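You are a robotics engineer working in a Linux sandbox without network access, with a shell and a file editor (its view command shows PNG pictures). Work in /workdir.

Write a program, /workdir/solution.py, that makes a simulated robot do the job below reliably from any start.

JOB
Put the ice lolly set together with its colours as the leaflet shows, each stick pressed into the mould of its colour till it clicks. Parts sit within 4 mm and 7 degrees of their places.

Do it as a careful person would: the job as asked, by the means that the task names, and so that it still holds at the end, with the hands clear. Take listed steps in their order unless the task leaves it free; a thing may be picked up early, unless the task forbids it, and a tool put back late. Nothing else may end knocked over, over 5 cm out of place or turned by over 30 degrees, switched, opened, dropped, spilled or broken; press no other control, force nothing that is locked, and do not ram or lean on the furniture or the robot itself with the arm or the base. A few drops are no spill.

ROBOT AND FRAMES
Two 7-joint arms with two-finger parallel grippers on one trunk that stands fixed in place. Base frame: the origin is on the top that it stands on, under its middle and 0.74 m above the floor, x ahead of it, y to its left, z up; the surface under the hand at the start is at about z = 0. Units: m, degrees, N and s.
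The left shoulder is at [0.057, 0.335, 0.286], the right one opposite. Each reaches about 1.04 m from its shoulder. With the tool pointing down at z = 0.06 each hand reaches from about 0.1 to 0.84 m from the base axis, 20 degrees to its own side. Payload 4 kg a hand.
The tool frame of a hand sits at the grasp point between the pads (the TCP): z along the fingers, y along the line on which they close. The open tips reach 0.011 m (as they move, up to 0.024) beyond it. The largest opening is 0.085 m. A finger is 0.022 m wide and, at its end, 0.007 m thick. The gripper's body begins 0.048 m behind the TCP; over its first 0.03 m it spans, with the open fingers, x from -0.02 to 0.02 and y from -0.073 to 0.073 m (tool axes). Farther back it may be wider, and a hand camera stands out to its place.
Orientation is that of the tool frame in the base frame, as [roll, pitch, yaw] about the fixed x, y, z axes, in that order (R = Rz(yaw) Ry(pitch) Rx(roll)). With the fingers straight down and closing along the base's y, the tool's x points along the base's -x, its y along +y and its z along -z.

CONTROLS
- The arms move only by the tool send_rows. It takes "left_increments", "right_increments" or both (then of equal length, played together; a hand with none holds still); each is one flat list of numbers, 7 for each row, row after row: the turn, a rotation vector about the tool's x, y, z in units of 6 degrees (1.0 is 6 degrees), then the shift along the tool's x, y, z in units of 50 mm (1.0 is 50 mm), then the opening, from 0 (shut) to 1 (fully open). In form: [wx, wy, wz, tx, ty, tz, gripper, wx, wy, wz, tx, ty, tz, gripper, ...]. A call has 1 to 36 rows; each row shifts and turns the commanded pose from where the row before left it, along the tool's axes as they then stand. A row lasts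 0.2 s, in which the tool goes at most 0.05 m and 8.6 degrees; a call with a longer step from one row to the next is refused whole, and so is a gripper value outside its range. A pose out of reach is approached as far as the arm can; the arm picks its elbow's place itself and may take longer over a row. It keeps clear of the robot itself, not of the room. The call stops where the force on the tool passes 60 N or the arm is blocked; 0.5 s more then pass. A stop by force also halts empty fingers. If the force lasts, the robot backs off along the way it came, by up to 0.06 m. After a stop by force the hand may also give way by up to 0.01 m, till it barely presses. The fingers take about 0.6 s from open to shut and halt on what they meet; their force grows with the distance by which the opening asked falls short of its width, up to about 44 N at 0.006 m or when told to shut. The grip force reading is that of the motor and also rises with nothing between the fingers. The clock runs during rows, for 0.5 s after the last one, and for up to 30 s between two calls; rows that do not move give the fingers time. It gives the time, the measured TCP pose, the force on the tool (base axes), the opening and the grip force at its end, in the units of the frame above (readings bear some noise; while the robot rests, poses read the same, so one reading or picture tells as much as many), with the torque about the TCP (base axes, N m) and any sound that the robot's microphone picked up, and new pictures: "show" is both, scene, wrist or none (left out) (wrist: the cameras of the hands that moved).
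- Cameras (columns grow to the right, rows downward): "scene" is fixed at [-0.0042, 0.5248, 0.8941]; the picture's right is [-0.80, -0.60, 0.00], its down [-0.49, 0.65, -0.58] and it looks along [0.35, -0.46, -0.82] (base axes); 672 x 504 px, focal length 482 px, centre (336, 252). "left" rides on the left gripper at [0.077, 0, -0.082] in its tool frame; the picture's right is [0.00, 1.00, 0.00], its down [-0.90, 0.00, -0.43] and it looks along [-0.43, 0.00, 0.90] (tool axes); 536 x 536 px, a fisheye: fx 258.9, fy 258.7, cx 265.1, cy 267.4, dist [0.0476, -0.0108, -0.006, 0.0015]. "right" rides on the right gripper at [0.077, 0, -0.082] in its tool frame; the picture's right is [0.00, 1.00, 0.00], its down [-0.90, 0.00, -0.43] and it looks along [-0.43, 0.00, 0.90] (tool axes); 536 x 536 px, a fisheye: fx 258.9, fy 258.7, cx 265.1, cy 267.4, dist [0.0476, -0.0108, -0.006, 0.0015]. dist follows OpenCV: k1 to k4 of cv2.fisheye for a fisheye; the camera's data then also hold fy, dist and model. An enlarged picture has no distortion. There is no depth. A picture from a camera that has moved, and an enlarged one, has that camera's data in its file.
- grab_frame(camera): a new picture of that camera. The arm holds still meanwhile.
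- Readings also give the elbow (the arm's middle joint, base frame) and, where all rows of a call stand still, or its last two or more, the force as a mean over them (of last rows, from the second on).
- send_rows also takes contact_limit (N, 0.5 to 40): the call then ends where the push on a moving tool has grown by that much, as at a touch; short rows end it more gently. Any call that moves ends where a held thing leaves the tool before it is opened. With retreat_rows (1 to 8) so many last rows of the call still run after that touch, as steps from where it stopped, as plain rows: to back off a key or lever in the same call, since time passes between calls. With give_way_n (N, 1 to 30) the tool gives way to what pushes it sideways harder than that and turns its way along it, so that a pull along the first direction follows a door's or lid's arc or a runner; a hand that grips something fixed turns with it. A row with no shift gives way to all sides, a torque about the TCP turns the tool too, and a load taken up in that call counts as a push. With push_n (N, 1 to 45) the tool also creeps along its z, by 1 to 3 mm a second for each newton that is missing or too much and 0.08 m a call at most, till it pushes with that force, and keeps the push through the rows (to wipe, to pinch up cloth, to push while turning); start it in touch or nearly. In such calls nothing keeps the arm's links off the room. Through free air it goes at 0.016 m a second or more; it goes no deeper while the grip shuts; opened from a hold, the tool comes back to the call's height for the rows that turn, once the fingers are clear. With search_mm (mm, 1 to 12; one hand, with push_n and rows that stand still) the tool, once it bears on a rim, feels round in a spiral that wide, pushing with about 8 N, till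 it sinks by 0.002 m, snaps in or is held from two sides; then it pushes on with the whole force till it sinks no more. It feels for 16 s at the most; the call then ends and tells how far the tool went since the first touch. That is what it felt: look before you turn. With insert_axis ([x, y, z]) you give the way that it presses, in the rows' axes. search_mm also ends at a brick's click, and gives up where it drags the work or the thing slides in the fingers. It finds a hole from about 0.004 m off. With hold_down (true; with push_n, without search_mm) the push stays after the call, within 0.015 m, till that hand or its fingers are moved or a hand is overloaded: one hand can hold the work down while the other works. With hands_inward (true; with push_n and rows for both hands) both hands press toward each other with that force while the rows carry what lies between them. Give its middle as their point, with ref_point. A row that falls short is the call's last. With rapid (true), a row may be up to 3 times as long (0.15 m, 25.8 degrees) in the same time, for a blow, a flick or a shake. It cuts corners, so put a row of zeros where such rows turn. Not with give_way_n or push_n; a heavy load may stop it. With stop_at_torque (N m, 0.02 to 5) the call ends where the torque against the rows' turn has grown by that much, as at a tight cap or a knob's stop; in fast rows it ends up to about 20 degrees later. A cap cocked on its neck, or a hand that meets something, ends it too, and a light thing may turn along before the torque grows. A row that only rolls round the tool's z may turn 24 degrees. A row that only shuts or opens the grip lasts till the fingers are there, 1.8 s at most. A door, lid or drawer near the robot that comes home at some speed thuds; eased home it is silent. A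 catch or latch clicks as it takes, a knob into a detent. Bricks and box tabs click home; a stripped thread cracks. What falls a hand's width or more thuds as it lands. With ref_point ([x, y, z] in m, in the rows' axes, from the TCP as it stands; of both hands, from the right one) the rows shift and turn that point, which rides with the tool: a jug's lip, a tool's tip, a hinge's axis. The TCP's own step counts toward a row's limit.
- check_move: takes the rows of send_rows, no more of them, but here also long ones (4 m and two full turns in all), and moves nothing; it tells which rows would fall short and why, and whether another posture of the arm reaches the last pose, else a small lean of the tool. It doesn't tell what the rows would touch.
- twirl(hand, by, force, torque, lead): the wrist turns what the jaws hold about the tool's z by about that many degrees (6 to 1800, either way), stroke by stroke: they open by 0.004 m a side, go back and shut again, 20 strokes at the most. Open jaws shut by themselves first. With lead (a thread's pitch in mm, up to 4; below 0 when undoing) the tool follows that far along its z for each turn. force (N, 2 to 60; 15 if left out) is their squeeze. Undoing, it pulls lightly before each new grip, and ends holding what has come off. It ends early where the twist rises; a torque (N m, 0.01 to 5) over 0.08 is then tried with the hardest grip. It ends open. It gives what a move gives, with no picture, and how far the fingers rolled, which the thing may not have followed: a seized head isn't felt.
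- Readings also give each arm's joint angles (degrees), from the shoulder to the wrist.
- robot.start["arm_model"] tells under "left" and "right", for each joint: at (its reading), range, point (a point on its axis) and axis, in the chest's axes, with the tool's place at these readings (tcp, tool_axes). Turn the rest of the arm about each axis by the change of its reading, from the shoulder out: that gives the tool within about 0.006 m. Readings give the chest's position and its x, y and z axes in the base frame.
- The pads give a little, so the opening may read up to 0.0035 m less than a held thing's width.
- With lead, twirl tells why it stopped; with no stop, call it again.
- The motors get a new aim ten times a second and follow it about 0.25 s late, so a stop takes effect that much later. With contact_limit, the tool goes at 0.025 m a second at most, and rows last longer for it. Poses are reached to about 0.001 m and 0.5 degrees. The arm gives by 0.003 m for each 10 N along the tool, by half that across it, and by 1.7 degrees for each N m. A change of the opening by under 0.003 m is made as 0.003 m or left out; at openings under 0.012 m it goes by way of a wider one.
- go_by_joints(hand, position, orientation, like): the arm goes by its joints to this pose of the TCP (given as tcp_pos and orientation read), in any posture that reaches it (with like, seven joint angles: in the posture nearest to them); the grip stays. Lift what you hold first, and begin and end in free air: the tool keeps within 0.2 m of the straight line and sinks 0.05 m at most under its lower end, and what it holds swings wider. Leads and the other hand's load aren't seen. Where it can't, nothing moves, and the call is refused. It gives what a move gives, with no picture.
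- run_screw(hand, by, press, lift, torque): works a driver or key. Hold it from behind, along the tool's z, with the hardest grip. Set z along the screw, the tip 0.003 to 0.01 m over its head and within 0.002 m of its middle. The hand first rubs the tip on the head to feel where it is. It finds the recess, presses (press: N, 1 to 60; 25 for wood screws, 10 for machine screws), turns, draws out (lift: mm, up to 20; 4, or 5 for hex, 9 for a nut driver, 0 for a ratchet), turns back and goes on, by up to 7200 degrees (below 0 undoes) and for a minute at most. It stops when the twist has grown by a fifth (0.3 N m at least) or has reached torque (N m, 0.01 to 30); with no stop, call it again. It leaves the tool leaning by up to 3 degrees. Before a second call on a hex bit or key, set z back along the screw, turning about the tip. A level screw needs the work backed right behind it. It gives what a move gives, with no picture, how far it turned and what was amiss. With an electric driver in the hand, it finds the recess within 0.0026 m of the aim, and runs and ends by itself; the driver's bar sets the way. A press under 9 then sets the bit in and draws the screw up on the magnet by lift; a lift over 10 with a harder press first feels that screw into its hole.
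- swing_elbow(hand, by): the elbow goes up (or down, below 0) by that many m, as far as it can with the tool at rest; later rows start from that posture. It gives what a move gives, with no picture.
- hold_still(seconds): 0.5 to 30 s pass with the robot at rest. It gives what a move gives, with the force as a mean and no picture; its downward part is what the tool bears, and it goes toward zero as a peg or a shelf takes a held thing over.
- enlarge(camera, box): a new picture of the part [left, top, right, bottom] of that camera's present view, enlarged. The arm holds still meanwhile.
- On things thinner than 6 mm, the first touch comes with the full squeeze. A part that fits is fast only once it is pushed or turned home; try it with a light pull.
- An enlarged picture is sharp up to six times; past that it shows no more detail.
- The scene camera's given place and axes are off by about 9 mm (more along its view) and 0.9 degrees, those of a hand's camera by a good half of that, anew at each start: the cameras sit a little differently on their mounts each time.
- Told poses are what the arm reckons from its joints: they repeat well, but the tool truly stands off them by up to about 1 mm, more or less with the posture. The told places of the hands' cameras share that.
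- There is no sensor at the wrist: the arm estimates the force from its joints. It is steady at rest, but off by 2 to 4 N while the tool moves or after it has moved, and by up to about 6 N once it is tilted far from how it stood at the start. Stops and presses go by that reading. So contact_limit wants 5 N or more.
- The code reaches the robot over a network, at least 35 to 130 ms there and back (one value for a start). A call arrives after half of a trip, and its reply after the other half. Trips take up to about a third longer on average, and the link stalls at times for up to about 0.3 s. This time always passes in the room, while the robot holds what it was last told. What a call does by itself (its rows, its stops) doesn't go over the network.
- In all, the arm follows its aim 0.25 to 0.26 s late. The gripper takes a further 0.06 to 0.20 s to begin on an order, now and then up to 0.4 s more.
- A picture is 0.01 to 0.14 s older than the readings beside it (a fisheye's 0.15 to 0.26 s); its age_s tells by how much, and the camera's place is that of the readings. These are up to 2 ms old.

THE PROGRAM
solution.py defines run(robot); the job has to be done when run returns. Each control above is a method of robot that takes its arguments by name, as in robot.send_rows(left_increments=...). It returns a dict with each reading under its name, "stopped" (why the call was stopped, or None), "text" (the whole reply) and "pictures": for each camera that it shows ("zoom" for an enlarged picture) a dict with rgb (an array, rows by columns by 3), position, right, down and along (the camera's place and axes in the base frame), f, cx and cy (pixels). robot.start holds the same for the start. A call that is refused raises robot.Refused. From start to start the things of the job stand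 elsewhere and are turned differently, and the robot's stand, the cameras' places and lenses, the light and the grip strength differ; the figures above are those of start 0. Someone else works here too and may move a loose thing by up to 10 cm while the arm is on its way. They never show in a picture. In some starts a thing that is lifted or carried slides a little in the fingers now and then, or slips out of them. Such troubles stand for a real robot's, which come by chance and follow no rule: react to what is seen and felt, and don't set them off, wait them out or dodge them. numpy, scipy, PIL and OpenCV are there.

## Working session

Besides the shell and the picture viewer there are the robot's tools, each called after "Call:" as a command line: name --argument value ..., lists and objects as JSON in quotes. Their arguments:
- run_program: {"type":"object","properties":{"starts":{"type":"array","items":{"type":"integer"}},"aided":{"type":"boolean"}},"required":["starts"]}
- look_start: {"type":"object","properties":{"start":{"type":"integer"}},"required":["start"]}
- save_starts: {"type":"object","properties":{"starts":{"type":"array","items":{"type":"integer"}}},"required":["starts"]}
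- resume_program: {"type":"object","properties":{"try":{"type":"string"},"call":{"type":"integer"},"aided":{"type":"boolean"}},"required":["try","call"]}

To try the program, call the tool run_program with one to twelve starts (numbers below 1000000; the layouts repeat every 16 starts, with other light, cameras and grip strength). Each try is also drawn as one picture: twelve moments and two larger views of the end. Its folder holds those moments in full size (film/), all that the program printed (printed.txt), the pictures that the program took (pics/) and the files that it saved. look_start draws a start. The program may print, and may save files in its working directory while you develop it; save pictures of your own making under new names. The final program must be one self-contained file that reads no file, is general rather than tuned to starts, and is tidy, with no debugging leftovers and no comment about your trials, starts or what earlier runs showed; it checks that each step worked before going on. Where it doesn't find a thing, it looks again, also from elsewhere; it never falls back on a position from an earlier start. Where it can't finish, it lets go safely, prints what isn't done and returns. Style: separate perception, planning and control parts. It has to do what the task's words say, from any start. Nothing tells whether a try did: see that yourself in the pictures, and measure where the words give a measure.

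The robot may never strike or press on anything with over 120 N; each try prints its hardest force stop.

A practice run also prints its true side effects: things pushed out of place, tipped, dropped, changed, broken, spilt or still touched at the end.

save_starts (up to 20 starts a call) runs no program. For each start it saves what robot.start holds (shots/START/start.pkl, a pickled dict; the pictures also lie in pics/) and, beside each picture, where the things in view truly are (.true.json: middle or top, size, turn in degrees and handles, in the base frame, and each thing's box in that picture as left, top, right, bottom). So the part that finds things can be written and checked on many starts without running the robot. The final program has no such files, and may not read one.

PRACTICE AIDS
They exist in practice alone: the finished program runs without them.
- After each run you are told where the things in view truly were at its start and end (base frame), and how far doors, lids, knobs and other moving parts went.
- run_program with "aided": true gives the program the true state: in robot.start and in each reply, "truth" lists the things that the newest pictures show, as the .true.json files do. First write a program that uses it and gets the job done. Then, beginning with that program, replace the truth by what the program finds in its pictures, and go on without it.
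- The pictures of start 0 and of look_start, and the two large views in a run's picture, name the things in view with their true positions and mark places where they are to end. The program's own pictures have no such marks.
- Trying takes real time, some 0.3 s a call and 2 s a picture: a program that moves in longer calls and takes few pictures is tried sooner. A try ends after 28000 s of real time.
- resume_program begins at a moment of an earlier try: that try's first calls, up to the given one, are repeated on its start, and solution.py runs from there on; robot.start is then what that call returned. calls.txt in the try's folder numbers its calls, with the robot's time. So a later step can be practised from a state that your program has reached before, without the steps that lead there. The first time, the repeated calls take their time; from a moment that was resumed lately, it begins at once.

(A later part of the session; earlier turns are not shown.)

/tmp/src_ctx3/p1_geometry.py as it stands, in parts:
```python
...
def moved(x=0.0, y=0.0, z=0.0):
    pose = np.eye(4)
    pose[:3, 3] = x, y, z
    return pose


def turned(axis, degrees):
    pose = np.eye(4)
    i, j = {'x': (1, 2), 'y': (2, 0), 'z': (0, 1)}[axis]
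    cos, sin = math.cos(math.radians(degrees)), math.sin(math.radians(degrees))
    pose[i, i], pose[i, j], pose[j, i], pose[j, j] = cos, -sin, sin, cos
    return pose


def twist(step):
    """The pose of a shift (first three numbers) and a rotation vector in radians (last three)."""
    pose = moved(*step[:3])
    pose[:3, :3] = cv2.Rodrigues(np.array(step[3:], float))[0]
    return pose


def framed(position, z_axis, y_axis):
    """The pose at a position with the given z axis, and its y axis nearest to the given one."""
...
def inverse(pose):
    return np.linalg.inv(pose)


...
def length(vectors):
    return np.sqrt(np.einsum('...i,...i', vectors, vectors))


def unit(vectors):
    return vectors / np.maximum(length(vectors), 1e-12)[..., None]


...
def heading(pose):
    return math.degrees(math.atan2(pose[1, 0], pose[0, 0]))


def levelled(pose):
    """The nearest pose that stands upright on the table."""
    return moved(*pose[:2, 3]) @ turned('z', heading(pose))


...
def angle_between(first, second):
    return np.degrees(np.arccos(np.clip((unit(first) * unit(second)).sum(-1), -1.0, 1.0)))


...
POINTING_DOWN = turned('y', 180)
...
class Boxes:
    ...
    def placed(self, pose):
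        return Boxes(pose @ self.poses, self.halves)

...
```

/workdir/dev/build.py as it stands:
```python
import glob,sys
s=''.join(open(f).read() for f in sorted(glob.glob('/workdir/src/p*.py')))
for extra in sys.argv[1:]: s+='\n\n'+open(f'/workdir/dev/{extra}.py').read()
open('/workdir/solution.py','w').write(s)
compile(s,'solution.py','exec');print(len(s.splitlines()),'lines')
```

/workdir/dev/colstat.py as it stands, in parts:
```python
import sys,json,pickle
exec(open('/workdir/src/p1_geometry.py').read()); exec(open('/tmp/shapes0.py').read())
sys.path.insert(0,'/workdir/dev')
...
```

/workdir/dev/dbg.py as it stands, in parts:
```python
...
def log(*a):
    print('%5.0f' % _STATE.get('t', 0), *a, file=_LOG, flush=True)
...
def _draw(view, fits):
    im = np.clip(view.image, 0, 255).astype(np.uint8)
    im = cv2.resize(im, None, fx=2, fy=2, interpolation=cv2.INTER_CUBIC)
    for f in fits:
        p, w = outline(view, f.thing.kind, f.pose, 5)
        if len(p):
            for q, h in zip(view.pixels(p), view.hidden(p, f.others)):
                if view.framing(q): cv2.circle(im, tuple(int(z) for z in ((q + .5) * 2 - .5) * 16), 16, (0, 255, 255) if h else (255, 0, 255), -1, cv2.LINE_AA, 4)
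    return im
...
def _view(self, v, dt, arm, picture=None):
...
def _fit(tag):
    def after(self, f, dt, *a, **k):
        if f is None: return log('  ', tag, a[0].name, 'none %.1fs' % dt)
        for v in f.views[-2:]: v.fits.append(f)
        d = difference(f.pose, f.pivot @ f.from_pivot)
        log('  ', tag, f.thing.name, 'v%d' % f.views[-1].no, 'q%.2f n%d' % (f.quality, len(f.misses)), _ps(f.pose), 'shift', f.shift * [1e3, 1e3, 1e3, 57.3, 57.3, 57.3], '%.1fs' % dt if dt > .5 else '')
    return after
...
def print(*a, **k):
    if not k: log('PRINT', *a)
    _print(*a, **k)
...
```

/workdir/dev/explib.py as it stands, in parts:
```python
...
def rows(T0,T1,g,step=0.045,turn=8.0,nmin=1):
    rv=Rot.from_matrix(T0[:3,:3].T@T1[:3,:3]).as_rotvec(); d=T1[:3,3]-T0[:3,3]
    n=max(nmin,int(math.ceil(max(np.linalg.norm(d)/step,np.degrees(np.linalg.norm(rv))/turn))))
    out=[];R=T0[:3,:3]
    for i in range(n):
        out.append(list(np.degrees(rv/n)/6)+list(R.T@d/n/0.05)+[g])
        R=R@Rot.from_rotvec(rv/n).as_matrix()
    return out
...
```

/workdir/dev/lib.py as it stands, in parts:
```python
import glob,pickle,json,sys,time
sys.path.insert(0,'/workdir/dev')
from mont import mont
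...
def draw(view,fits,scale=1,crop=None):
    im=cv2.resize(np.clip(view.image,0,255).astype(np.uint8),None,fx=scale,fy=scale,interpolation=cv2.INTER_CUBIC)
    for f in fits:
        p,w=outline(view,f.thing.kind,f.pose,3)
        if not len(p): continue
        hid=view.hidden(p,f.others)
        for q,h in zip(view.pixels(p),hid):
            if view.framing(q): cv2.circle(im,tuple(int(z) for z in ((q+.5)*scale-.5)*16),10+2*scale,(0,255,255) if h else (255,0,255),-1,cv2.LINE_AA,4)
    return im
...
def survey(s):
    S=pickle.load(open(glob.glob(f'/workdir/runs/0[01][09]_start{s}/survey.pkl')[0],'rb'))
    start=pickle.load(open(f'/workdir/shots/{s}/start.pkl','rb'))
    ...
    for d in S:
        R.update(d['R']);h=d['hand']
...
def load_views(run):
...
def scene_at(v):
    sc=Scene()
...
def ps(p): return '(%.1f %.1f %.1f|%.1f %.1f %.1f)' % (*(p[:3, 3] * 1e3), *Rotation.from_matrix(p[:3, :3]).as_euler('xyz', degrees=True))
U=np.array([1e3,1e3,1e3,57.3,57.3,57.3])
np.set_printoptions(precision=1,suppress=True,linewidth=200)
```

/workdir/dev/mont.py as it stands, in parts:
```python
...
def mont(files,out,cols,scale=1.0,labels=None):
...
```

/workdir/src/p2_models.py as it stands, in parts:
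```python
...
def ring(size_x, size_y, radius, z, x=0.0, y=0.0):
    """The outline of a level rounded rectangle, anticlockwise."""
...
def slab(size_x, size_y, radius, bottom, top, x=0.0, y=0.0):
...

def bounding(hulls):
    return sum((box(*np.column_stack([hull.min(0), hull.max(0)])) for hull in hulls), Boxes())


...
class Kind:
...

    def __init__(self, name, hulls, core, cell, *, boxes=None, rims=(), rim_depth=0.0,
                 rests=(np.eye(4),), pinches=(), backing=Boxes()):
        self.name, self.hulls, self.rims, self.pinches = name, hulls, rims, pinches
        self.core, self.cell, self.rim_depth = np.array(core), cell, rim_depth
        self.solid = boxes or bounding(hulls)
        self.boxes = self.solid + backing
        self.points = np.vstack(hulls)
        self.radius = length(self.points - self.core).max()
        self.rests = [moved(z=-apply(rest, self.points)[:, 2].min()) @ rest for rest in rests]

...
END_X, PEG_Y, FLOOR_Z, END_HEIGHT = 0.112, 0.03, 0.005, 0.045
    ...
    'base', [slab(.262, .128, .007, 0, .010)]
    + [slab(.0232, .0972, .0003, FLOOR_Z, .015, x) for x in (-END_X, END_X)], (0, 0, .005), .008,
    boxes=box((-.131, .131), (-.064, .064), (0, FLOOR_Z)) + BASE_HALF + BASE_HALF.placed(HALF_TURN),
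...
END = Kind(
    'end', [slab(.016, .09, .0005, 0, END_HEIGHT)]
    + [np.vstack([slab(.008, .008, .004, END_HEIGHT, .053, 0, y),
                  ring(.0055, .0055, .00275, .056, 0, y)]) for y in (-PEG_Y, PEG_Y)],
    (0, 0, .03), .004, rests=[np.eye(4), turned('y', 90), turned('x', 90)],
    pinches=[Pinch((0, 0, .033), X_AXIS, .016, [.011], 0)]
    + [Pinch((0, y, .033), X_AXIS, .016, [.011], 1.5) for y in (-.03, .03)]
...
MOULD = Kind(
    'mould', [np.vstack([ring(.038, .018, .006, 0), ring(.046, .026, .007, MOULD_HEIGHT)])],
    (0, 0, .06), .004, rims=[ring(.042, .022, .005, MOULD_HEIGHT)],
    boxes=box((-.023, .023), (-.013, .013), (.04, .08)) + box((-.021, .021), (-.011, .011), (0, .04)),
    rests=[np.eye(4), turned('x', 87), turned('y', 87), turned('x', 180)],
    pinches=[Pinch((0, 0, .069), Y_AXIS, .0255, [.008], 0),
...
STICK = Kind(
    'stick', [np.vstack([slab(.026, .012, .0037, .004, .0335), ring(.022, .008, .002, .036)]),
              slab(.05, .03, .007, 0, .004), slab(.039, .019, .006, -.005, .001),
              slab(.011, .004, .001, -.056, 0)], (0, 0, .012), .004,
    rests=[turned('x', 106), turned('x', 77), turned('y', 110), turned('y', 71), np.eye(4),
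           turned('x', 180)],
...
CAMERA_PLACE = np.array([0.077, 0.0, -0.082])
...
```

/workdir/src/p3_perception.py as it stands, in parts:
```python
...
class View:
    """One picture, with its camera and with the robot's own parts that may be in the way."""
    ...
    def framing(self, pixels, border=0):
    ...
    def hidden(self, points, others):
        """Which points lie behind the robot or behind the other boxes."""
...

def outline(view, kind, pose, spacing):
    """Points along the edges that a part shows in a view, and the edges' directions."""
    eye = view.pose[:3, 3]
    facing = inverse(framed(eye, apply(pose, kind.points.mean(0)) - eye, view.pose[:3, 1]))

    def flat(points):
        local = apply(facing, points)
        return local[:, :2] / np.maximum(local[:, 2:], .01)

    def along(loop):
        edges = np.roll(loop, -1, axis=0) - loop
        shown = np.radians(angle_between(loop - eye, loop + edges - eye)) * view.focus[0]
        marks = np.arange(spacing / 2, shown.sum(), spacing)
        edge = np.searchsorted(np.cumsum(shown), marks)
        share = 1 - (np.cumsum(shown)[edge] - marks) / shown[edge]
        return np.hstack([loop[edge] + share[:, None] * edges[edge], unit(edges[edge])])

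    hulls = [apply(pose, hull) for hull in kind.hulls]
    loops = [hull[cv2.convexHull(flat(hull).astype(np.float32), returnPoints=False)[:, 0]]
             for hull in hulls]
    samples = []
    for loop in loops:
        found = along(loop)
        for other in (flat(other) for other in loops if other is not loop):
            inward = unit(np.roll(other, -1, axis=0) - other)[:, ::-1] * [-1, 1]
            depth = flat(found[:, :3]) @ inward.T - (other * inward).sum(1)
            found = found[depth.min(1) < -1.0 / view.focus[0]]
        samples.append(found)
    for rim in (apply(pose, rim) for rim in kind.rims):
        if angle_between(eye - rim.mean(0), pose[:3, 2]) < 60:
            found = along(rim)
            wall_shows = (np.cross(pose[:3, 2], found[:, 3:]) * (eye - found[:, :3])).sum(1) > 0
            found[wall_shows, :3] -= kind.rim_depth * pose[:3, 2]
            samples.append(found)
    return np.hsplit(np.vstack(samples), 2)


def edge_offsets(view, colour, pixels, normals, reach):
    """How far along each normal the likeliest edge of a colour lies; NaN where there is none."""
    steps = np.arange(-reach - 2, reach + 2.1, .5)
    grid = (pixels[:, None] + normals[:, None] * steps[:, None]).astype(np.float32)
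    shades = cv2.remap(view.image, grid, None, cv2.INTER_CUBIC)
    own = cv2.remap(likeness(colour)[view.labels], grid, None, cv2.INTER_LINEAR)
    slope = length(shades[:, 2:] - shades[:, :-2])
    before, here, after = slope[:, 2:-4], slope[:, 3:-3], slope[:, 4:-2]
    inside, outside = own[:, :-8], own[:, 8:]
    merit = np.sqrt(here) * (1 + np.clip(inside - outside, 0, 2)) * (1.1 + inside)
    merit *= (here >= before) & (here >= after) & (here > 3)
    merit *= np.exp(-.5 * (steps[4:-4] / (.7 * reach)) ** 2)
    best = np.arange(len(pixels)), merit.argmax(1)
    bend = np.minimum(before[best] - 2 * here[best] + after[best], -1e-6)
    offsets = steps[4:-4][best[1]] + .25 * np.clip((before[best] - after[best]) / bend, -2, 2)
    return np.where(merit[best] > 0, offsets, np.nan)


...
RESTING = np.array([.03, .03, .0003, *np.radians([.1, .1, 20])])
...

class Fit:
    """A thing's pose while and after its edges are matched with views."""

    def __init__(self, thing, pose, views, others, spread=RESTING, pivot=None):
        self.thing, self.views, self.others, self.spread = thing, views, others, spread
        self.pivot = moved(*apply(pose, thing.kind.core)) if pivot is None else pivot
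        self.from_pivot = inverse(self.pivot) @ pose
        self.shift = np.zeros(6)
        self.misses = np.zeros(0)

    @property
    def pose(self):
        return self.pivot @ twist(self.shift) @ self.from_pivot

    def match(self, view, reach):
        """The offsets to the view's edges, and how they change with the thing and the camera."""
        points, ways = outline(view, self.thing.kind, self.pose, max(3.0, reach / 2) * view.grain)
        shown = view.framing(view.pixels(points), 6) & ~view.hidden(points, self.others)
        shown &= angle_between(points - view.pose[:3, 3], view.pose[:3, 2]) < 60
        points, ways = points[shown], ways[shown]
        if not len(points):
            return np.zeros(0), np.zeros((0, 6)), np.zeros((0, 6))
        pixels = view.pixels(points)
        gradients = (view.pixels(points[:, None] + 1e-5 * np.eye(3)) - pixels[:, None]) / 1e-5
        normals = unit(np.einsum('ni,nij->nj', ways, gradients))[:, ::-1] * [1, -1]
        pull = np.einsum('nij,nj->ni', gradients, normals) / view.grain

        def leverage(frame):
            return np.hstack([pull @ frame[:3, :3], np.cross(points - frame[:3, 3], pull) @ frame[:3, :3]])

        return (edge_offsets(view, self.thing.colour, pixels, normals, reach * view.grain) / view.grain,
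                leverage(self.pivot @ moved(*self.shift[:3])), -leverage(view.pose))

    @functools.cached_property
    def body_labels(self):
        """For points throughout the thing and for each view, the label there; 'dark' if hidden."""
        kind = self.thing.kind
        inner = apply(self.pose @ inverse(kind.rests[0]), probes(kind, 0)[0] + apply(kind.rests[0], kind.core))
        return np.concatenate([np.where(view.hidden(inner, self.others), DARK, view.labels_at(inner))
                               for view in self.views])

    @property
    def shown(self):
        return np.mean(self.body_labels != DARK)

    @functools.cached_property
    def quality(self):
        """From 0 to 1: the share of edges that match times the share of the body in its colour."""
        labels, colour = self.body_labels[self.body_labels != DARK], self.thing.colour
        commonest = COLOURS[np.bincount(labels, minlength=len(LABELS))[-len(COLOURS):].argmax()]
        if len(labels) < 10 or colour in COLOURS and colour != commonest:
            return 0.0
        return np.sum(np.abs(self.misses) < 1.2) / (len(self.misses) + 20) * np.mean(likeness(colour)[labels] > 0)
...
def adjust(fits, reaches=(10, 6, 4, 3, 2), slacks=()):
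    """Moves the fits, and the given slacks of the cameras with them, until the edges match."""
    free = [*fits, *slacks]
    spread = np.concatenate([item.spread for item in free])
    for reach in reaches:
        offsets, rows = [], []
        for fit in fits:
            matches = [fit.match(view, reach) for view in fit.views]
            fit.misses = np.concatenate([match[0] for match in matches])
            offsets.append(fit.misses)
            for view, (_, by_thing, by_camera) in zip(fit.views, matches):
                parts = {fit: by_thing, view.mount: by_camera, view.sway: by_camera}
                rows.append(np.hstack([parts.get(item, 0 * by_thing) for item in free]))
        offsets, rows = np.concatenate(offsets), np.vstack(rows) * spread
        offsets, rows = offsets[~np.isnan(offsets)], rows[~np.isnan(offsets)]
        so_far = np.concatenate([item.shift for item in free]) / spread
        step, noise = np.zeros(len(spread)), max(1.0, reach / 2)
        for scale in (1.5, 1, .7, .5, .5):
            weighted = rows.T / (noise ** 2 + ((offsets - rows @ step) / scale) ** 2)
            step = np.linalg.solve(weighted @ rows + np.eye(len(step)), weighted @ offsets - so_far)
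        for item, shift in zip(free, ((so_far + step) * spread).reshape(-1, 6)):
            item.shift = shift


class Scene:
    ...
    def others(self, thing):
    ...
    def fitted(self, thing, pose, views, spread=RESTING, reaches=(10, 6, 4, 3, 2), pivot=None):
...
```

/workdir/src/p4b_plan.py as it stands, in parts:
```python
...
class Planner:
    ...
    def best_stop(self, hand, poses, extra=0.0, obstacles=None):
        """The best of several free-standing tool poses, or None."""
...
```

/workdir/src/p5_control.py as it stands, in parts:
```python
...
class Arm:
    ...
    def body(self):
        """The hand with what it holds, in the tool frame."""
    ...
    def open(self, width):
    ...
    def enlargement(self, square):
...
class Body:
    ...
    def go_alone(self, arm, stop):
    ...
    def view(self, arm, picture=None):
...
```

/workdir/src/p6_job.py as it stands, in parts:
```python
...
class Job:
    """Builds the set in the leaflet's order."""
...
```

View /tmp/m.png

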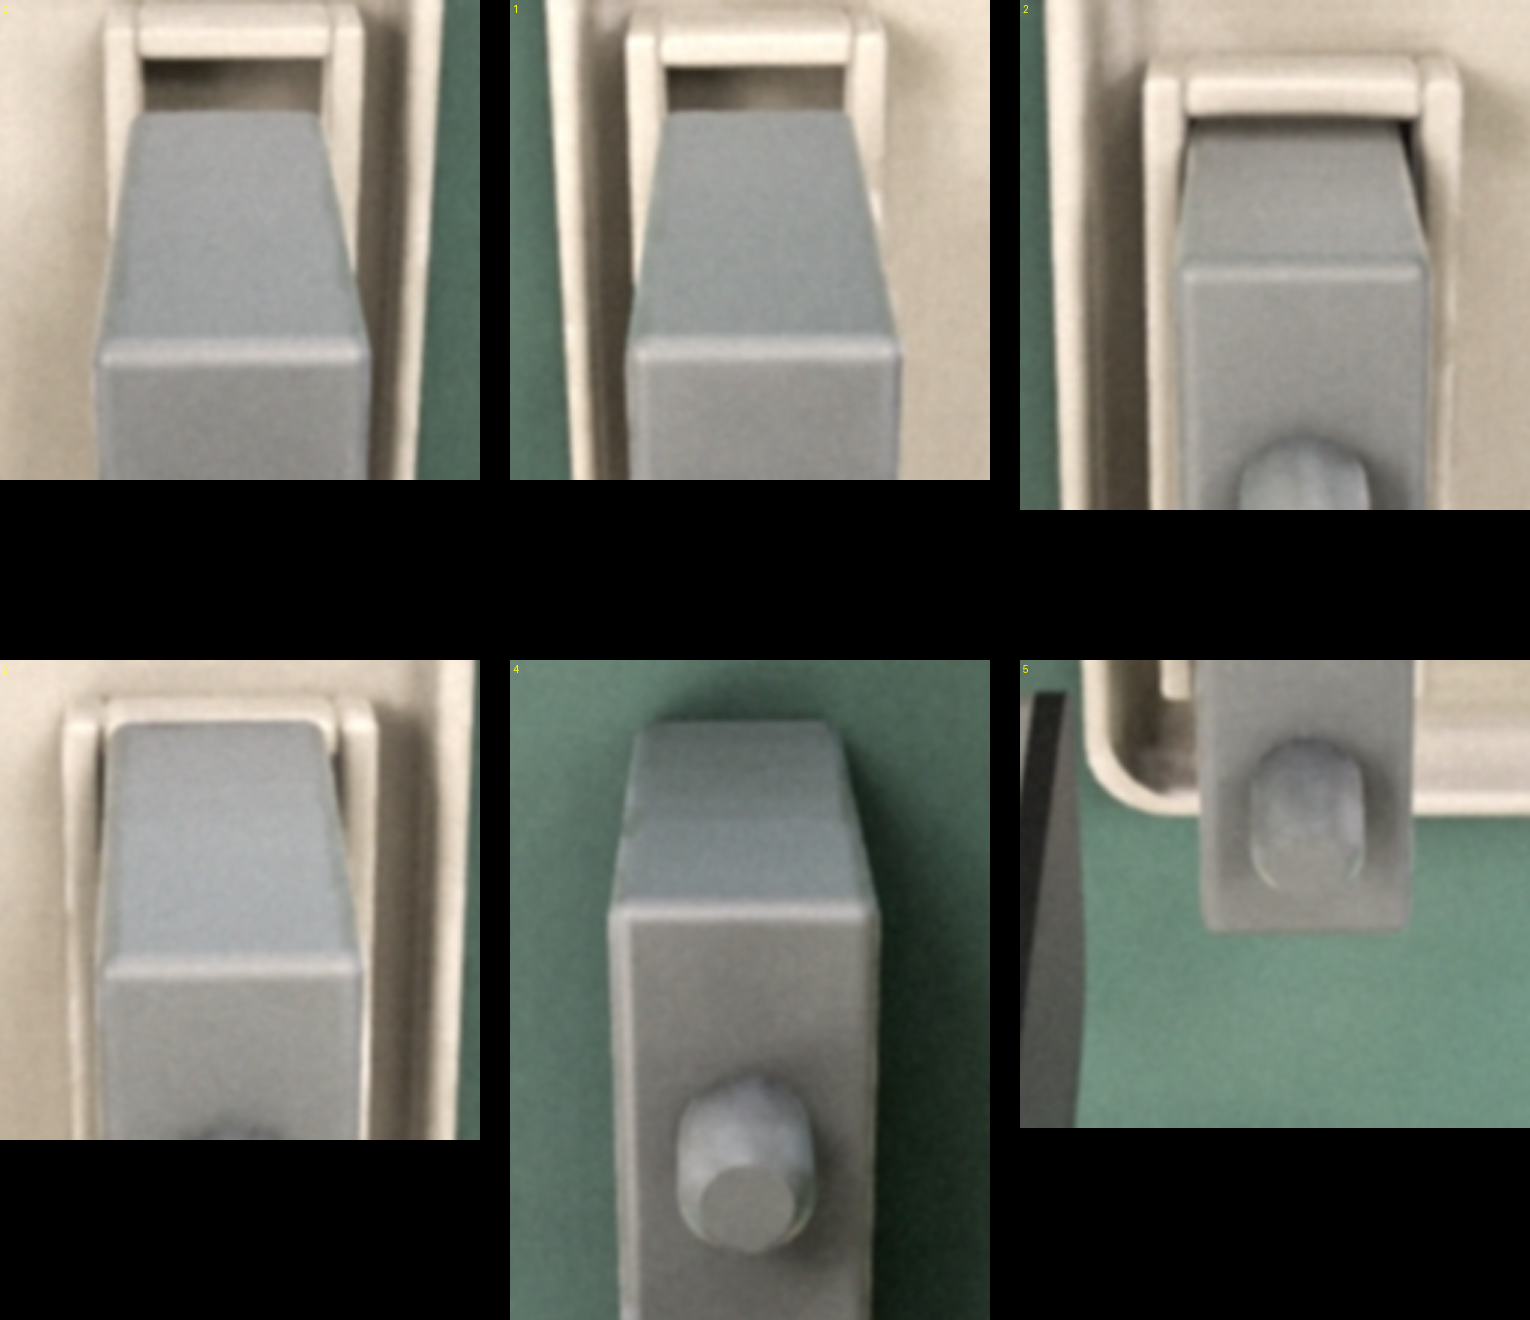

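```bash
cd /workdir; cat > dev/ed.py <<'E'
def sub(f,a,b,n=1):
    f='/workdir/'+f if not f.startswith('/') else f
    s=open(f).read(); assert s.count(a)>=1,(f,a); assert n!=1 or s.count(a)==1,(f,a,s.count(a)); open(f,'w').write(s.replace(a,b))
def between(f,a,b,new):
    f='/workdir/'+f
    s=open(f).read(); assert s.count(a)==1,(f,a,s.count(a)); i=s.index(a); j=s.index(b,i+1) if b else len(s); open(f,'w').write(s[:i]+new+s[j:])
P1,P2,P3,P4,P5,P6='src/p1_geometry.py','src/p2_models.py','src/p3_perception.py','src/p4b_plan.py','src/p5_control.py','src/p6_job.py'
E
python - <<'E'
exec(open('/workdir/dev/ed.py').read())
sub(P2,'''def bounding(''','''def bevelled(size_x, size_y, radius, bottom, top, x=0.0, bevel=.0005):
    """A slab with its upper and lower edges taken off."""
    return np.vstack([slab(size_x, size_y, radius, bottom + bevel, top - bevel, x),
                      slab(size_x - 2 * bevel, size_y - 2 * bevel, radius - bevel, bottom, top, x)])


def bounding(''')
sub(P2,"""rims=(), rim_depth=0.0,
                 rests""","""rims=(), rim_depth=0.0, creases=(),
                 rests""")
sub(P2,"self.core, self.cell, self.rim_depth = np.array(core), cell, rim_depth","self.core, self.cell, self.rim_depth, self.creases = np.array(core), cell, rim_depth, creases")
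sub(P2,"'end', [slab(.016, .09, .0005, 0, END_HEIGHT)]","'end', [bevelled(.016, .09, .001, 0, END_HEIGHT)]")
sub(P2,"(0, 0, .03), .004, rests=[np.eye(4), turned('y', 90), turned('x', 90)],","""(0, 0, .03), .004, rests=[np.eye(4), turned('y', 90), turned('x', 90)],
    creases=[ring(.0155, .0895, .001, END_HEIGHT - .0003)],""")
sub(P2,"[slab(.0232, .0972, .0003, FLOOR_Z, .015, x) for x","[bevelled(.0232, .0972, .001, FLOOR_Z, .015, x) for x")
between(P3,"def outline(","def edge_offsets",'''def outline(view, kind, pose, spacing):
    """Points along the edges that a part shows in a view, the edges' directions, and which are creases."""
    eye, normal = view.pose[:3, 3], pose[:3, 2]
    facing = inverse(framed(eye, apply(pose, kind.points.mean(0)) - eye, view.pose[:3, 1]))

    def flat(points):
        local = apply(facing, points)
        return local[:, :2] / np.maximum(local[:, 2:], .01)

    def along(loop):
        edges = np.roll(loop, -1, axis=0) - loop
        shown = np.radians(angle_between(loop - eye, loop + edges - eye)) * view.focus[0]
        marks = np.arange(spacing / 2, shown.sum(), spacing)
        edge = np.searchsorted(np.cumsum(shown), marks)
        share = 1 - (np.cumsum(shown)[edge] - marks) / shown[edge]
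        return np.hstack([loop[edge] + share[:, None] * edges[edge], unit(edges[edge])])

    def left_of_eye(found):
        return (np.cross(normal, found[:, 3:]) * unit(eye - found[:, :3])).sum(1)

    hulls = [apply(pose, hull) for hull in kind.hulls]
    loops = [hull[cv2.convexHull(flat(hull).astype(np.float32), returnPoints=False)[:, 0]]
             for hull in hulls]
    samples = []
    for loop in loops:
        found = along(loop)
        for other in (flat(other) for other in loops if other is not loop):
            inward = unit(np.roll(other, -1, axis=0) - other)[:, ::-1] * [-1, 1]
            depth = flat(found[:, :3]) @ inward.T - (other * inward).sum(1)
            found = found[depth.min(1) < -1.0 / view.focus[0]]
        samples.append(found)
    for rim in (apply(pose, rim) for rim in kind.rims):
        if angle_between(eye - rim.mean(0), normal) < 60:
            found = along(rim)
            found[left_of_eye(found) > 0, :3] -= kind.rim_depth * normal
            samples.append(found)
    borders = sum(map(len, samples))
    for crease in (apply(pose, crease) for crease in kind.creases):
        if view.grain > 1.2 and angle_between(eye - crease.mean(0), normal) < 70:
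            found = along(crease)
            found = found[left_of_eye(found) < -.1]
            samples.append(found[~view.hidden(found[:, :3], kind.solid.placed(pose))])
    samples = np.vstack(samples)
    return samples[:, :3], samples[:, 3:], np.arange(len(samples)) >= borders


''')
sub(P3,"def edge_offsets(view, colour, pixels, normals, reach):","def edge_offsets(view, colour, pixels, normals, creases, reach):")
sub(P3,"    merit = np.sqrt(here) * (1 + np.clip(inside - outside, 0, 2)) * (1.1 + inside)\n","    merit = np.sqrt(here) * (1.1 + inside) * np.where(creases[:, None], 1.1 + outside, 1 + np.clip(inside - outside, 0, 2))\n")
between(P3,"class Fit:","    @functools.cached_property\n    def body_labels",'''class Fit:
    """A thing's pose while and after its edges are matched with views.

    The last number of its shift is by how many pixels blur makes the thing look swollen.
    """

    def __init__(self, thing, pose, views, others, spread=RESTING, pivot=None):
        self.thing, self.views, self.others, self.spread = thing, views, others, np.append(spread, .3)
        self.pivot = moved(*apply(pose, thing.kind.core)) if pivot is None else pivot
        self.from_pivot = inverse(self.pivot) @ pose
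        self.shift = np.zeros(7)
        self.misses, self.leverage = np.zeros(0), np.zeros((0, 7))

    @property
    def pose(self):
        return self.pivot @ twist(self.shift[:6]) @ self.from_pivot

    def match(self, view, reach):
        """The offsets to the view's edges, and how they change with the thing and the camera."""
        points, ways, creases = outline(view, self.thing.kind, self.pose, max(3.0, reach / 2) * view.grain)
        shown = view.framing(view.pixels(points), 6) & ~view.hidden(points, self.others)
        shown &= angle_between(points - view.pose[:3, 3], view.pose[:3, 2]) < 60
        points, ways, creases = points[shown], ways[shown], creases[shown]
        if not len(points):
            return np.zeros(0), np.zeros((0, 7)), np.zeros((0, 6))
        pixels = view.pixels(points)
        gradients = (view.pixels(points[:, None] + 1e-5 * np.eye(3)) - pixels[:, None]) / 1e-5
        normals = unit(np.einsum('ni,nij->nj', ways, gradients))[:, ::-1] * [1, -1]
        pull = np.einsum('nij,nj->ni', gradients, normals)
        offsets = edge_offsets(view, self.thing.colour, pixels, normals, creases, reach * view.grain)

        def leverage(frame):
            return np.hstack([pull @ frame[:3, :3], np.cross(points - frame[:3, 3], pull) @ frame[:3, :3]])

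        by_thing = np.column_stack([leverage(self.pivot @ moved(*self.shift[:3])), ~creases])
        return ((offsets - self.shift[6] * ~creases) / view.grain, by_thing / view.grain,
                -leverage(view.pose) / view.grain)

    @property
    def firmness(self):
        """The share of edges that match, among those that hold the pose in its weakest direction."""
        weights = np.abs(self.leverage[:, :6])
        return ((np.abs(self.misses) < 1.2) @ weights / (weights.sum(0) + 1e-9)).min()

''')
sub(P3,"""            fit.misses = np.concatenate([match[0] for match in matches])
""","""            fit.misses, fit.leverage, _ = map(np.concatenate, zip(*matches))
""")
sub(P3,"rows.append(np.hstack([parts.get(item, 0 * by_thing) for item in free]))","rows.append(np.hstack([parts.get(item, np.zeros((len(by_thing), len(item.shift)))) for item in free]))")
sub(P3,"""        for item, shift in zip(free, ((so_far + step) * spread).reshape(-1, 6)):
""","""        for item, shift in zip(free, np.split((so_far + step) * spread, np.cumsum([len(item.shift) for item in free]))):
""")
sub('dev/lib.py',"p,w=outline","p,w,_=outline")
sub('dev/lib.py',"U=np.array([1e3,1e3,1e3,57.3,57.3,57.3])","U=np.array([1e3,1e3,1e3,57.3,57.3,57.3]);U7=np.append(U,1)")
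sub('dev/dbg.py',"p, w = outline","p, w, _ = outline")
sub('dev/dbg.py',"f.shift * [1e3, 1e3, 1e3, 57.3, 57.3, 57.3]","f.shift * [1e3, 1e3, 1e3, 57.3, 57.3, 57.3, 1]")
sub('dev/dbg.py',"'q%.2f n%d' % (f.quality, len(f.misses))","'q%.2f f%.2f n%d' % (f.quality, f.firmness, len(f.misses))")
E
cat > /tmp/u2.py <<'E'
exec(open('/workdir/dev/lib.py').read())
FREE=np.array([.01,.01,.005,*np.radians([.1,.1,5])])
for run,n0 in (('012_start0',13),('012_start2',13),('012_start3',13),('012_start9',15)):
    V=load_views(run);sc=scene_at(V[n0]);S=V[1:13]
    old={v.hand:v.mount.shift.copy() for v in V[1:]}
    for k in range(2):
        fits=[Fit(t,levelled(t.pose),S,sc.others(t)) for t in sc.landmarks[-3:]]
        adjust(fits,(6,4,3,2,2),[*{v.mount for v in S},*(v.sway for v in S)])
        for f in fits:f.thing.pose=f.pose
    print(run,'swell',[round(f.shift[6],2) for f in fits],[(h,(m.shift-old[h])*U) for h,m in {v.hand:v.mount for v in S}.items()])
    for n in range(n0,n0+8,2):
        w,z=V[n],V[n+1];sc=scene_at(w);o=[]
        for t in sc.things[1:]:
            if t.name==w.d['load'] or t.seated and t is not sc.base or length(t.core-w.pose[:3,3])>.33 or t.kind in(STICK,MOULD):continue
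            for tag,vs in (('w',[w]),('z',[z])):
                f=sc.fitted(t,levelled(t.pose),vs,FREE,(6,4,3,2,2))
                if f.quality>.55 and len(f.misses)>100:o.append('%s/%s %.1f %.1f z%.1f s%.2f'%(t.name[:5],tag,*f.pose[:3,3]*1e3,f.shift[6]))
        print('  ',n,' | '.join(o))
E
OMP_NUM_THREADS=1 python /tmp/u2.py
```

```text
012_start0 swell [np.float64(0.05), np.float64(0.03), np.float64(0.16)] [('left', array([ 0. ,  0.2, -0.8, -0. , -0. , -0. ])), ('right', array([ 0.2,  0.2, -0.5, -0. , -0. ,  0. ]))]
   13 base/w 318.8 125.8 z-1.7 s0.26 | first/z 471.1 184.0 z-2.3 s0.45
   15 base/w 319.6 125.1 z-1.4 s-0.04 | first/w 471.0 184.2 z-0.2 s-0.24 | first/z 471.0 183.7 z-1.2 s0.46
   17 base/w 321.2 125.1 z-1.8 s0.31
   19 base/w 322.1 125.0 z-1.9 s0.39
012_start2 swell [np.float64(-0.03), np.float64(-0.17), np.float64(0.1)] [('left', array([ 0.1,  0.3, -0.1,  0. , -0. , -0. ])), ('right', array([ 0.3, -0. ,  0.1,  0. , -0. , -0. ]))]
   13 secon/w 339.6 325.5 z-2.6 s-0.23 | secon/z 339.9 326.2 z-2.5 s0.31
   15 secon/w 339.1 325.4 z-2.3 s-0.22 | secon/z 339.6 325.8 z-1.8 s0.11
   17 base/w 311.3 19.6 z-1.8 s0.27
   19 base/w 310.9 19.8 z-2.0 s0.25
012_start3 swell [np.float64(0.09), np.float64(-0.04), np.float64(0.28)] [('left', array([ 0.1,  0.9, -1.2,  0. , -0. , -0. ])), ('right', array([ 0.3,  0.3, -0.7,  0. , -0. , -0. ]))]
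   13 first/w 467.5 205.0 z-0.5 s-0.32 | first/z 467.1 204.4 z-2.0 s0.27
   15 first/w 467.6 205.0 z-1.1 s-0.26 | first/z 467.3 204.3 z-2.1 s0.33
   17 base/w 318.0 90.9 z-1.2 s0.28
   19 base/w 317.9 90.1 z-1.7 s0.28
012_start9 swell [np.float64(0.08), np.float64(-0.07), np.float64(0.09)] [('left', array([ 1.9, -0.9,  1.9,  0.1,  0.1, -0.6])), ('right', array([ 0.2,  0.1, -0.1,  0. , -0. , -0. ]))]
   15 drain/w 417.7 -153.5 z-0.3 s-0.02 | base/w 272.8 107.5 z-0.5 s0.02 | first/w 412.9 83.0 z-2.7 s-0.10 | first/z 413.1 83.4 z-1.9 s0.28 | secon/w 475.4 26.8 z-1.8 s-0.27
   17 base/w 273.0 108.1 z-0.2 s0.04 | first/w 413.1 83.3 z-2.0 s-0.05 | first/z 412.9 83.2 z-1.4 s0.17 | secon/w 475.5 27.3 z-1.3 s-0.31
   19 base/w 271.6 106.9 z-2.6 s0.38
   21 base/w 271.8 106.2 z-2.7 s0.41
```

```bash
cd /workdir; cat > /tmp/u3.py <<'E'
exec(open('/workdir/dev/lib.py').read())
FREE=np.array([.01,.01,.01,*np.radians([.02,.02,5])])
for run,n0 in (('012_start0',13),('012_start2',13),('012_start3',13)):
    V=load_views(run);sc=scene_at(V[n0]);rows=[]
    for v in V[1:n0+8]:
        if v.distortion is None: continue
        sc=scene_at(v) if v.no>=n0 else sc
        for t in (sc.base,sc.rack,sc.block):
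            f=sc.fitted(t,levelled(t.pose),[v],FREE,(6,4,3,2,2))
            if f.quality>.6 and len(f.misses)>110:
                d=t.core-v.pose[:3,3]
                rows.append((v.hand[0],t.name[:4],-d[2]*1e3,angle_between(d,v.pose[:3,2]),f.pose[2,3]*1e3,f.shift[6]))
    print(run,V[1].focus,V[1].distortion)
    for h in 'r':
      for nm in ('base','rack','drai'): print(' ',h,nm,' '.join('%.0f/%.0f:%.1f'%r[2:5] for r in sorted(rows,key=lambda r:r[2]) if r[:2]==(h,nm)))
E
OMP_NUM_THREADS=1 python /tmp/u3.py
```

```text
012_start0 [258.9 258.7] [ 0. -0. -0.  0.]
  r base 152/32:-2.5 158/41:-2.1 193/36:-2.4 247/24:-2.4 364/45:-2.0 407/21:-2.4 437/41:-3.8 447/31:5.0 477/44:-7.9
  r rack 365/36:0.0 408/48:-0.0 438/24:-0.8 448/15:-0.7 448/32:0.1 477/17:-0.1
  r drai 319/17:-0.0 392/45:-0.2 402/13:-1.0 403/18:0.4 432/33:-1.1
012_start2 [258.9 258.7] [ 0. -0. -0.  0.]
  r base 164/33:-1.7 261/23:-1.6 384/50:-2.5 403/24:-1.2 433/34:-2.4 442/22:-3.8 443/52:-1.1 473/37:-5.1
  r rack 261/55:1.6 384/48:0.9 403/50:1.1 434/17:0.0 442/21:-0.5 444/38:-0.2 473/9:-0.3
  r drai 339/16:0.9 388/46:1.4 397/17:-0.1 398/13:1.0 428/31:1.0
012_start3 [258.9 258.7] [ 0. -0. -0.  0.]
  r base 152/33:-2.4 249/25:-1.9 393/43:-1.8 407/23:-2.1 438/40:-1.8 447/29:4.3 477/42:-2.0
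  r rack 394/40:0.6 408/47:0.9 439/18:-0.2 448/19:-1.6 448/39:0.7 478/14:0.3
  r drai 348/12:-0.1 393/46:0.6 403/12:-1.2 403/19:0.4 432/34:0.1
```

```bash
cd /workdir; cat > dev/x_dims.py <<'E'
def _run(robot):
    job = Job(robot); sc = job.scene; body = job.body; pl = job.planner
    job.scout.survey(robot.start)
    targets = [(sc.rack, (.105, .04, .003), 70), (sc.rack, (0, 0, .012), 70), (sc.base, (.112, .045, .008), 60), (sc.block, (.08, .035, .04), 90),
               (sc.ends[0], (0, 0, .028), 70), (sc.moulds['green'], (0, 0, .04), 70), (sc.sticks['green'], (0, 0, -.008), 65), (sc.sticks['red'], (0, 0, -.008), 65)]
    for th, local, half in targets:
        p = apply(th.pose, local)
        hand = 'left' if p[1] > 0 else 'right'; arm = body.arms[hand]
        h0 = heading(th.pose); done = 0
        for az, lean in ((0, 35), (90, 35), (180, 35), (270, 35), (45, 0)):
            poses = []
            for d, da, dl in itertools.product((.22, .26, .3), (0, -15, 15), (0, -8, -15)):
                T = turned('z', h0 + az + da) @ turned('y', -(lean + dl)) @ POINTING_DOWN
                eye = p - d * (T[:3, :3] @ [-.36, 0, .93])
                poses.append((moved(*eye) @ T @ moved(*-CAMERA_PLACE), d * 20 + abs(da) / 10 + abs(dl) / 5))
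            stop = pl.best_stop(hand, [q[0] for q in poses], np.array([q[1] for q in poses]))
            if not stop: continue
            try: body.go_alone(arm, stop)
            except Trouble as t: log(t); continue
            w = body.view(arm); c = w.pixels(p)
            z = View(arm.enlargement([int(v) for v in (*(c - half), *(c + half))]), arm.mount, w.blockers, w.gains)
            _view(body, z, 0, arm); log('SHOT', z.no, th.name, az, lean)
E
python dev/build.py dbg x_dims
```

```text
1904 lines
```

Call:
run_program --starts '[0]'

```text
start 0: the program ran to its end; ended at 338 s after 163 calls; force stops 0; side effects: none; picture: runs/013_start0/film.png
truly, at the start (base frame, m): lolly stand base middle [0.321, 0.125, 0.008], turned -105.0 degrees; stand end middle [0.471, 0.056, 0.028], turned -3.0 degrees; stand end middle [0.471, 0.185, 0.028], turned 16.0 degrees; mould rack middle [0.32, -0.218, 0.014], turned -92.0 degrees; red lolly mould middle [0.274, 0.368, 0.04], turned -70.0 degrees; orange lolly mould middle [0.383, 0.509, 0.04], turned 22.0 degrees; yellow lolly mould middle [0.289, 0.492, 0.04], turned -119.0 degrees; green lolly mould middle [0.537, 0.265, 0.04], turned -167.0 degrees; blue lolly mould middle [0.467, 0.476, 0.04], turned -29.0 degrees; purple lolly mould middle [0.402, 0.385, 0.04], turned -117.0 degrees; red lolly stick middle [0.585, 0.101, 0.018], turned -147.0 degrees; orange lolly stick middle [0.205, -0.151, 0.018], turned -54.0 degrees; yellow lolly stick middle [0.443, -0.35, 0.018], turned -126.0 degrees; green lolly stick middle [0.504, -0.05, 0.018], turned -124.0 degrees; blue lolly stick middle [0.594, -0.303, 0.018], turned -159.0 degrees; purple lolly stick middle [0.591, -0.151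, 0.018], turned 67.0 degrees
truly, at the end (base frame, m): lolly stand base middle [0.321, 0.125, 0.008], turned -105.0 degrees; stand end middle [0.471, 0.056, 0.028], turned -3.0 degrees; stand end middle [0.471, 0.185, 0.028], turned 16.0 degrees; mould rack middle [0.32, -0.218, 0.014], turned -92.0 degrees; red lolly mould middle [0.274, 0.368, 0.04], turned -70.0 degrees; orange lolly mould middle [0.383, 0.509, 0.04], turned 22.0 degrees; yellow lolly mould middle [0.289, 0.492, 0.04], turned -119.0 degrees; green lolly mould middle [0.537, 0.265, 0.04], turned -167.0 degrees; blue lolly mould middle [0.467, 0.476, 0.04], turned -29.0 degrees; purple lolly mould middle [0.402, 0.385, 0.04], turned -117.0 degrees; red lolly stick middle [0.585, 0.101, 0.018], turned -147.0 degrees; orange lolly stick middle [0.205, -0.151, 0.018], turned -54.0 degrees; yellow lolly stick middle [0.443, -0.35, 0.018], turned -126.0 degrees; green lolly stick middle [0.504, -0.05, 0.018], turned -124.0 degrees; blue lolly stick middle [0.594, -0.303, 0.018], turned -159.0 degrees; purple lolly stick middle [0.591, -0.151, 0.018], turned 67.0 degrees
```

```bash
cd /workdir; grep SHOT runs/013_start0/log.txt | awk '{printf "%s:%s,%s,%s,%s ",$3,$4,$5,$6,$7}'; cat > /tmp/u4.py <<'E'
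exec(open('/workdir/dev/lib.py').read())
V=load_views('013_start0')
shots={}
for l in open('/workdir/runs/013_start0/log.txt'):
    w=l.split()
    if w[1]=='SHOT':shots[int(w[2])]=' '.join(w[3:-2])
ims=[]
for n in map(int,sys.argv[3:]):
    v=V[n];sc=scene_at(v);t=sc.named[shots[n]]
    f=sc.fitted(t,t.pose,[v],np.array([.005,.005,.005,*np.radians([.3,.3,1] if t.kind is not STICK else [3,3,3])]),(16,10,6,4,3,2))
    print(n,t.name,'%.2f'%f.quality,f.shift*U7)
    im=cv2.resize(np.clip(v.image,0,255).astype(np.uint8),None,fx=2,fy=2,interpolation=cv2.INTER_CUBIC)
    p,w,_=outline(v,t.kind,f.pose,9)
    for q in v.pixels(p):
        if v.framing(q):cv2.circle(im,tuple(int(z) for z in ((q+.5)*2-.5)*16),22,(255,0,255),-1,cv2.LINE_AA,4)
    ims.append(im)
mont(ims,'/tmp/m.png',int(sys.argv[1]),float(sys.argv[2]),sys.argv[3:])
E

```

```text
14:rack,0,35, 16:rack,90,35, 18:rack,180,35, 20:rack,270,35, 22:rack,45,0, 24:rack,0,35, 26:rack,90,35, 28:rack,180,35, 30:rack,270,35, 32:rack,45,0, 34:base,0,35, 36:base,90,35, 38:base,180,35, 40:base,45,0, 42:draining,block,0,35 44:draining,block,90,35 46:draining,block,180,35 48:draining,block,270,35 50:draining,block,45,0 52:first,end,0,35 54:first,end,90,35 56:first,end,180,35 58:first,end,270,35 60:first,end,45,0 62:green,mould,0,35 64:green,mould,90,35 66:green,mould,180,35 68:green,mould,270,35 70:green,mould,45,0 72:green,stick,0,35 74:green,stick,90,35 76:green,stick,180,35 78:green,stick,270,35 80:green,stick,45,0 82:red,stick,0,35 84:red,stick,90,35 86:red,stick,180,35 88:red,stick,270,35 90:red,stick,45,0 
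```

```bash
cd /workdir; OMP_NUM_THREADS=1 python /tmp/u4.py 2 0.7 18 20 26 38
```

```text
18 rack 0.85 [-0.4 -0.7 -1.   0.  -0.  -0.2  0. ]
20 rack 0.80 [12.1 -2.5 -6.2  0.   0.4 -0.3 -0.1]
26 rack 0.68 [-13.7  -2.7  -6.9  -0.1  -0.6  -0.2  -0.2]
38 base 0.88 [ -6.5 -17.6 -11.7  -0.1   0.1  -0.1  -0.4]
```

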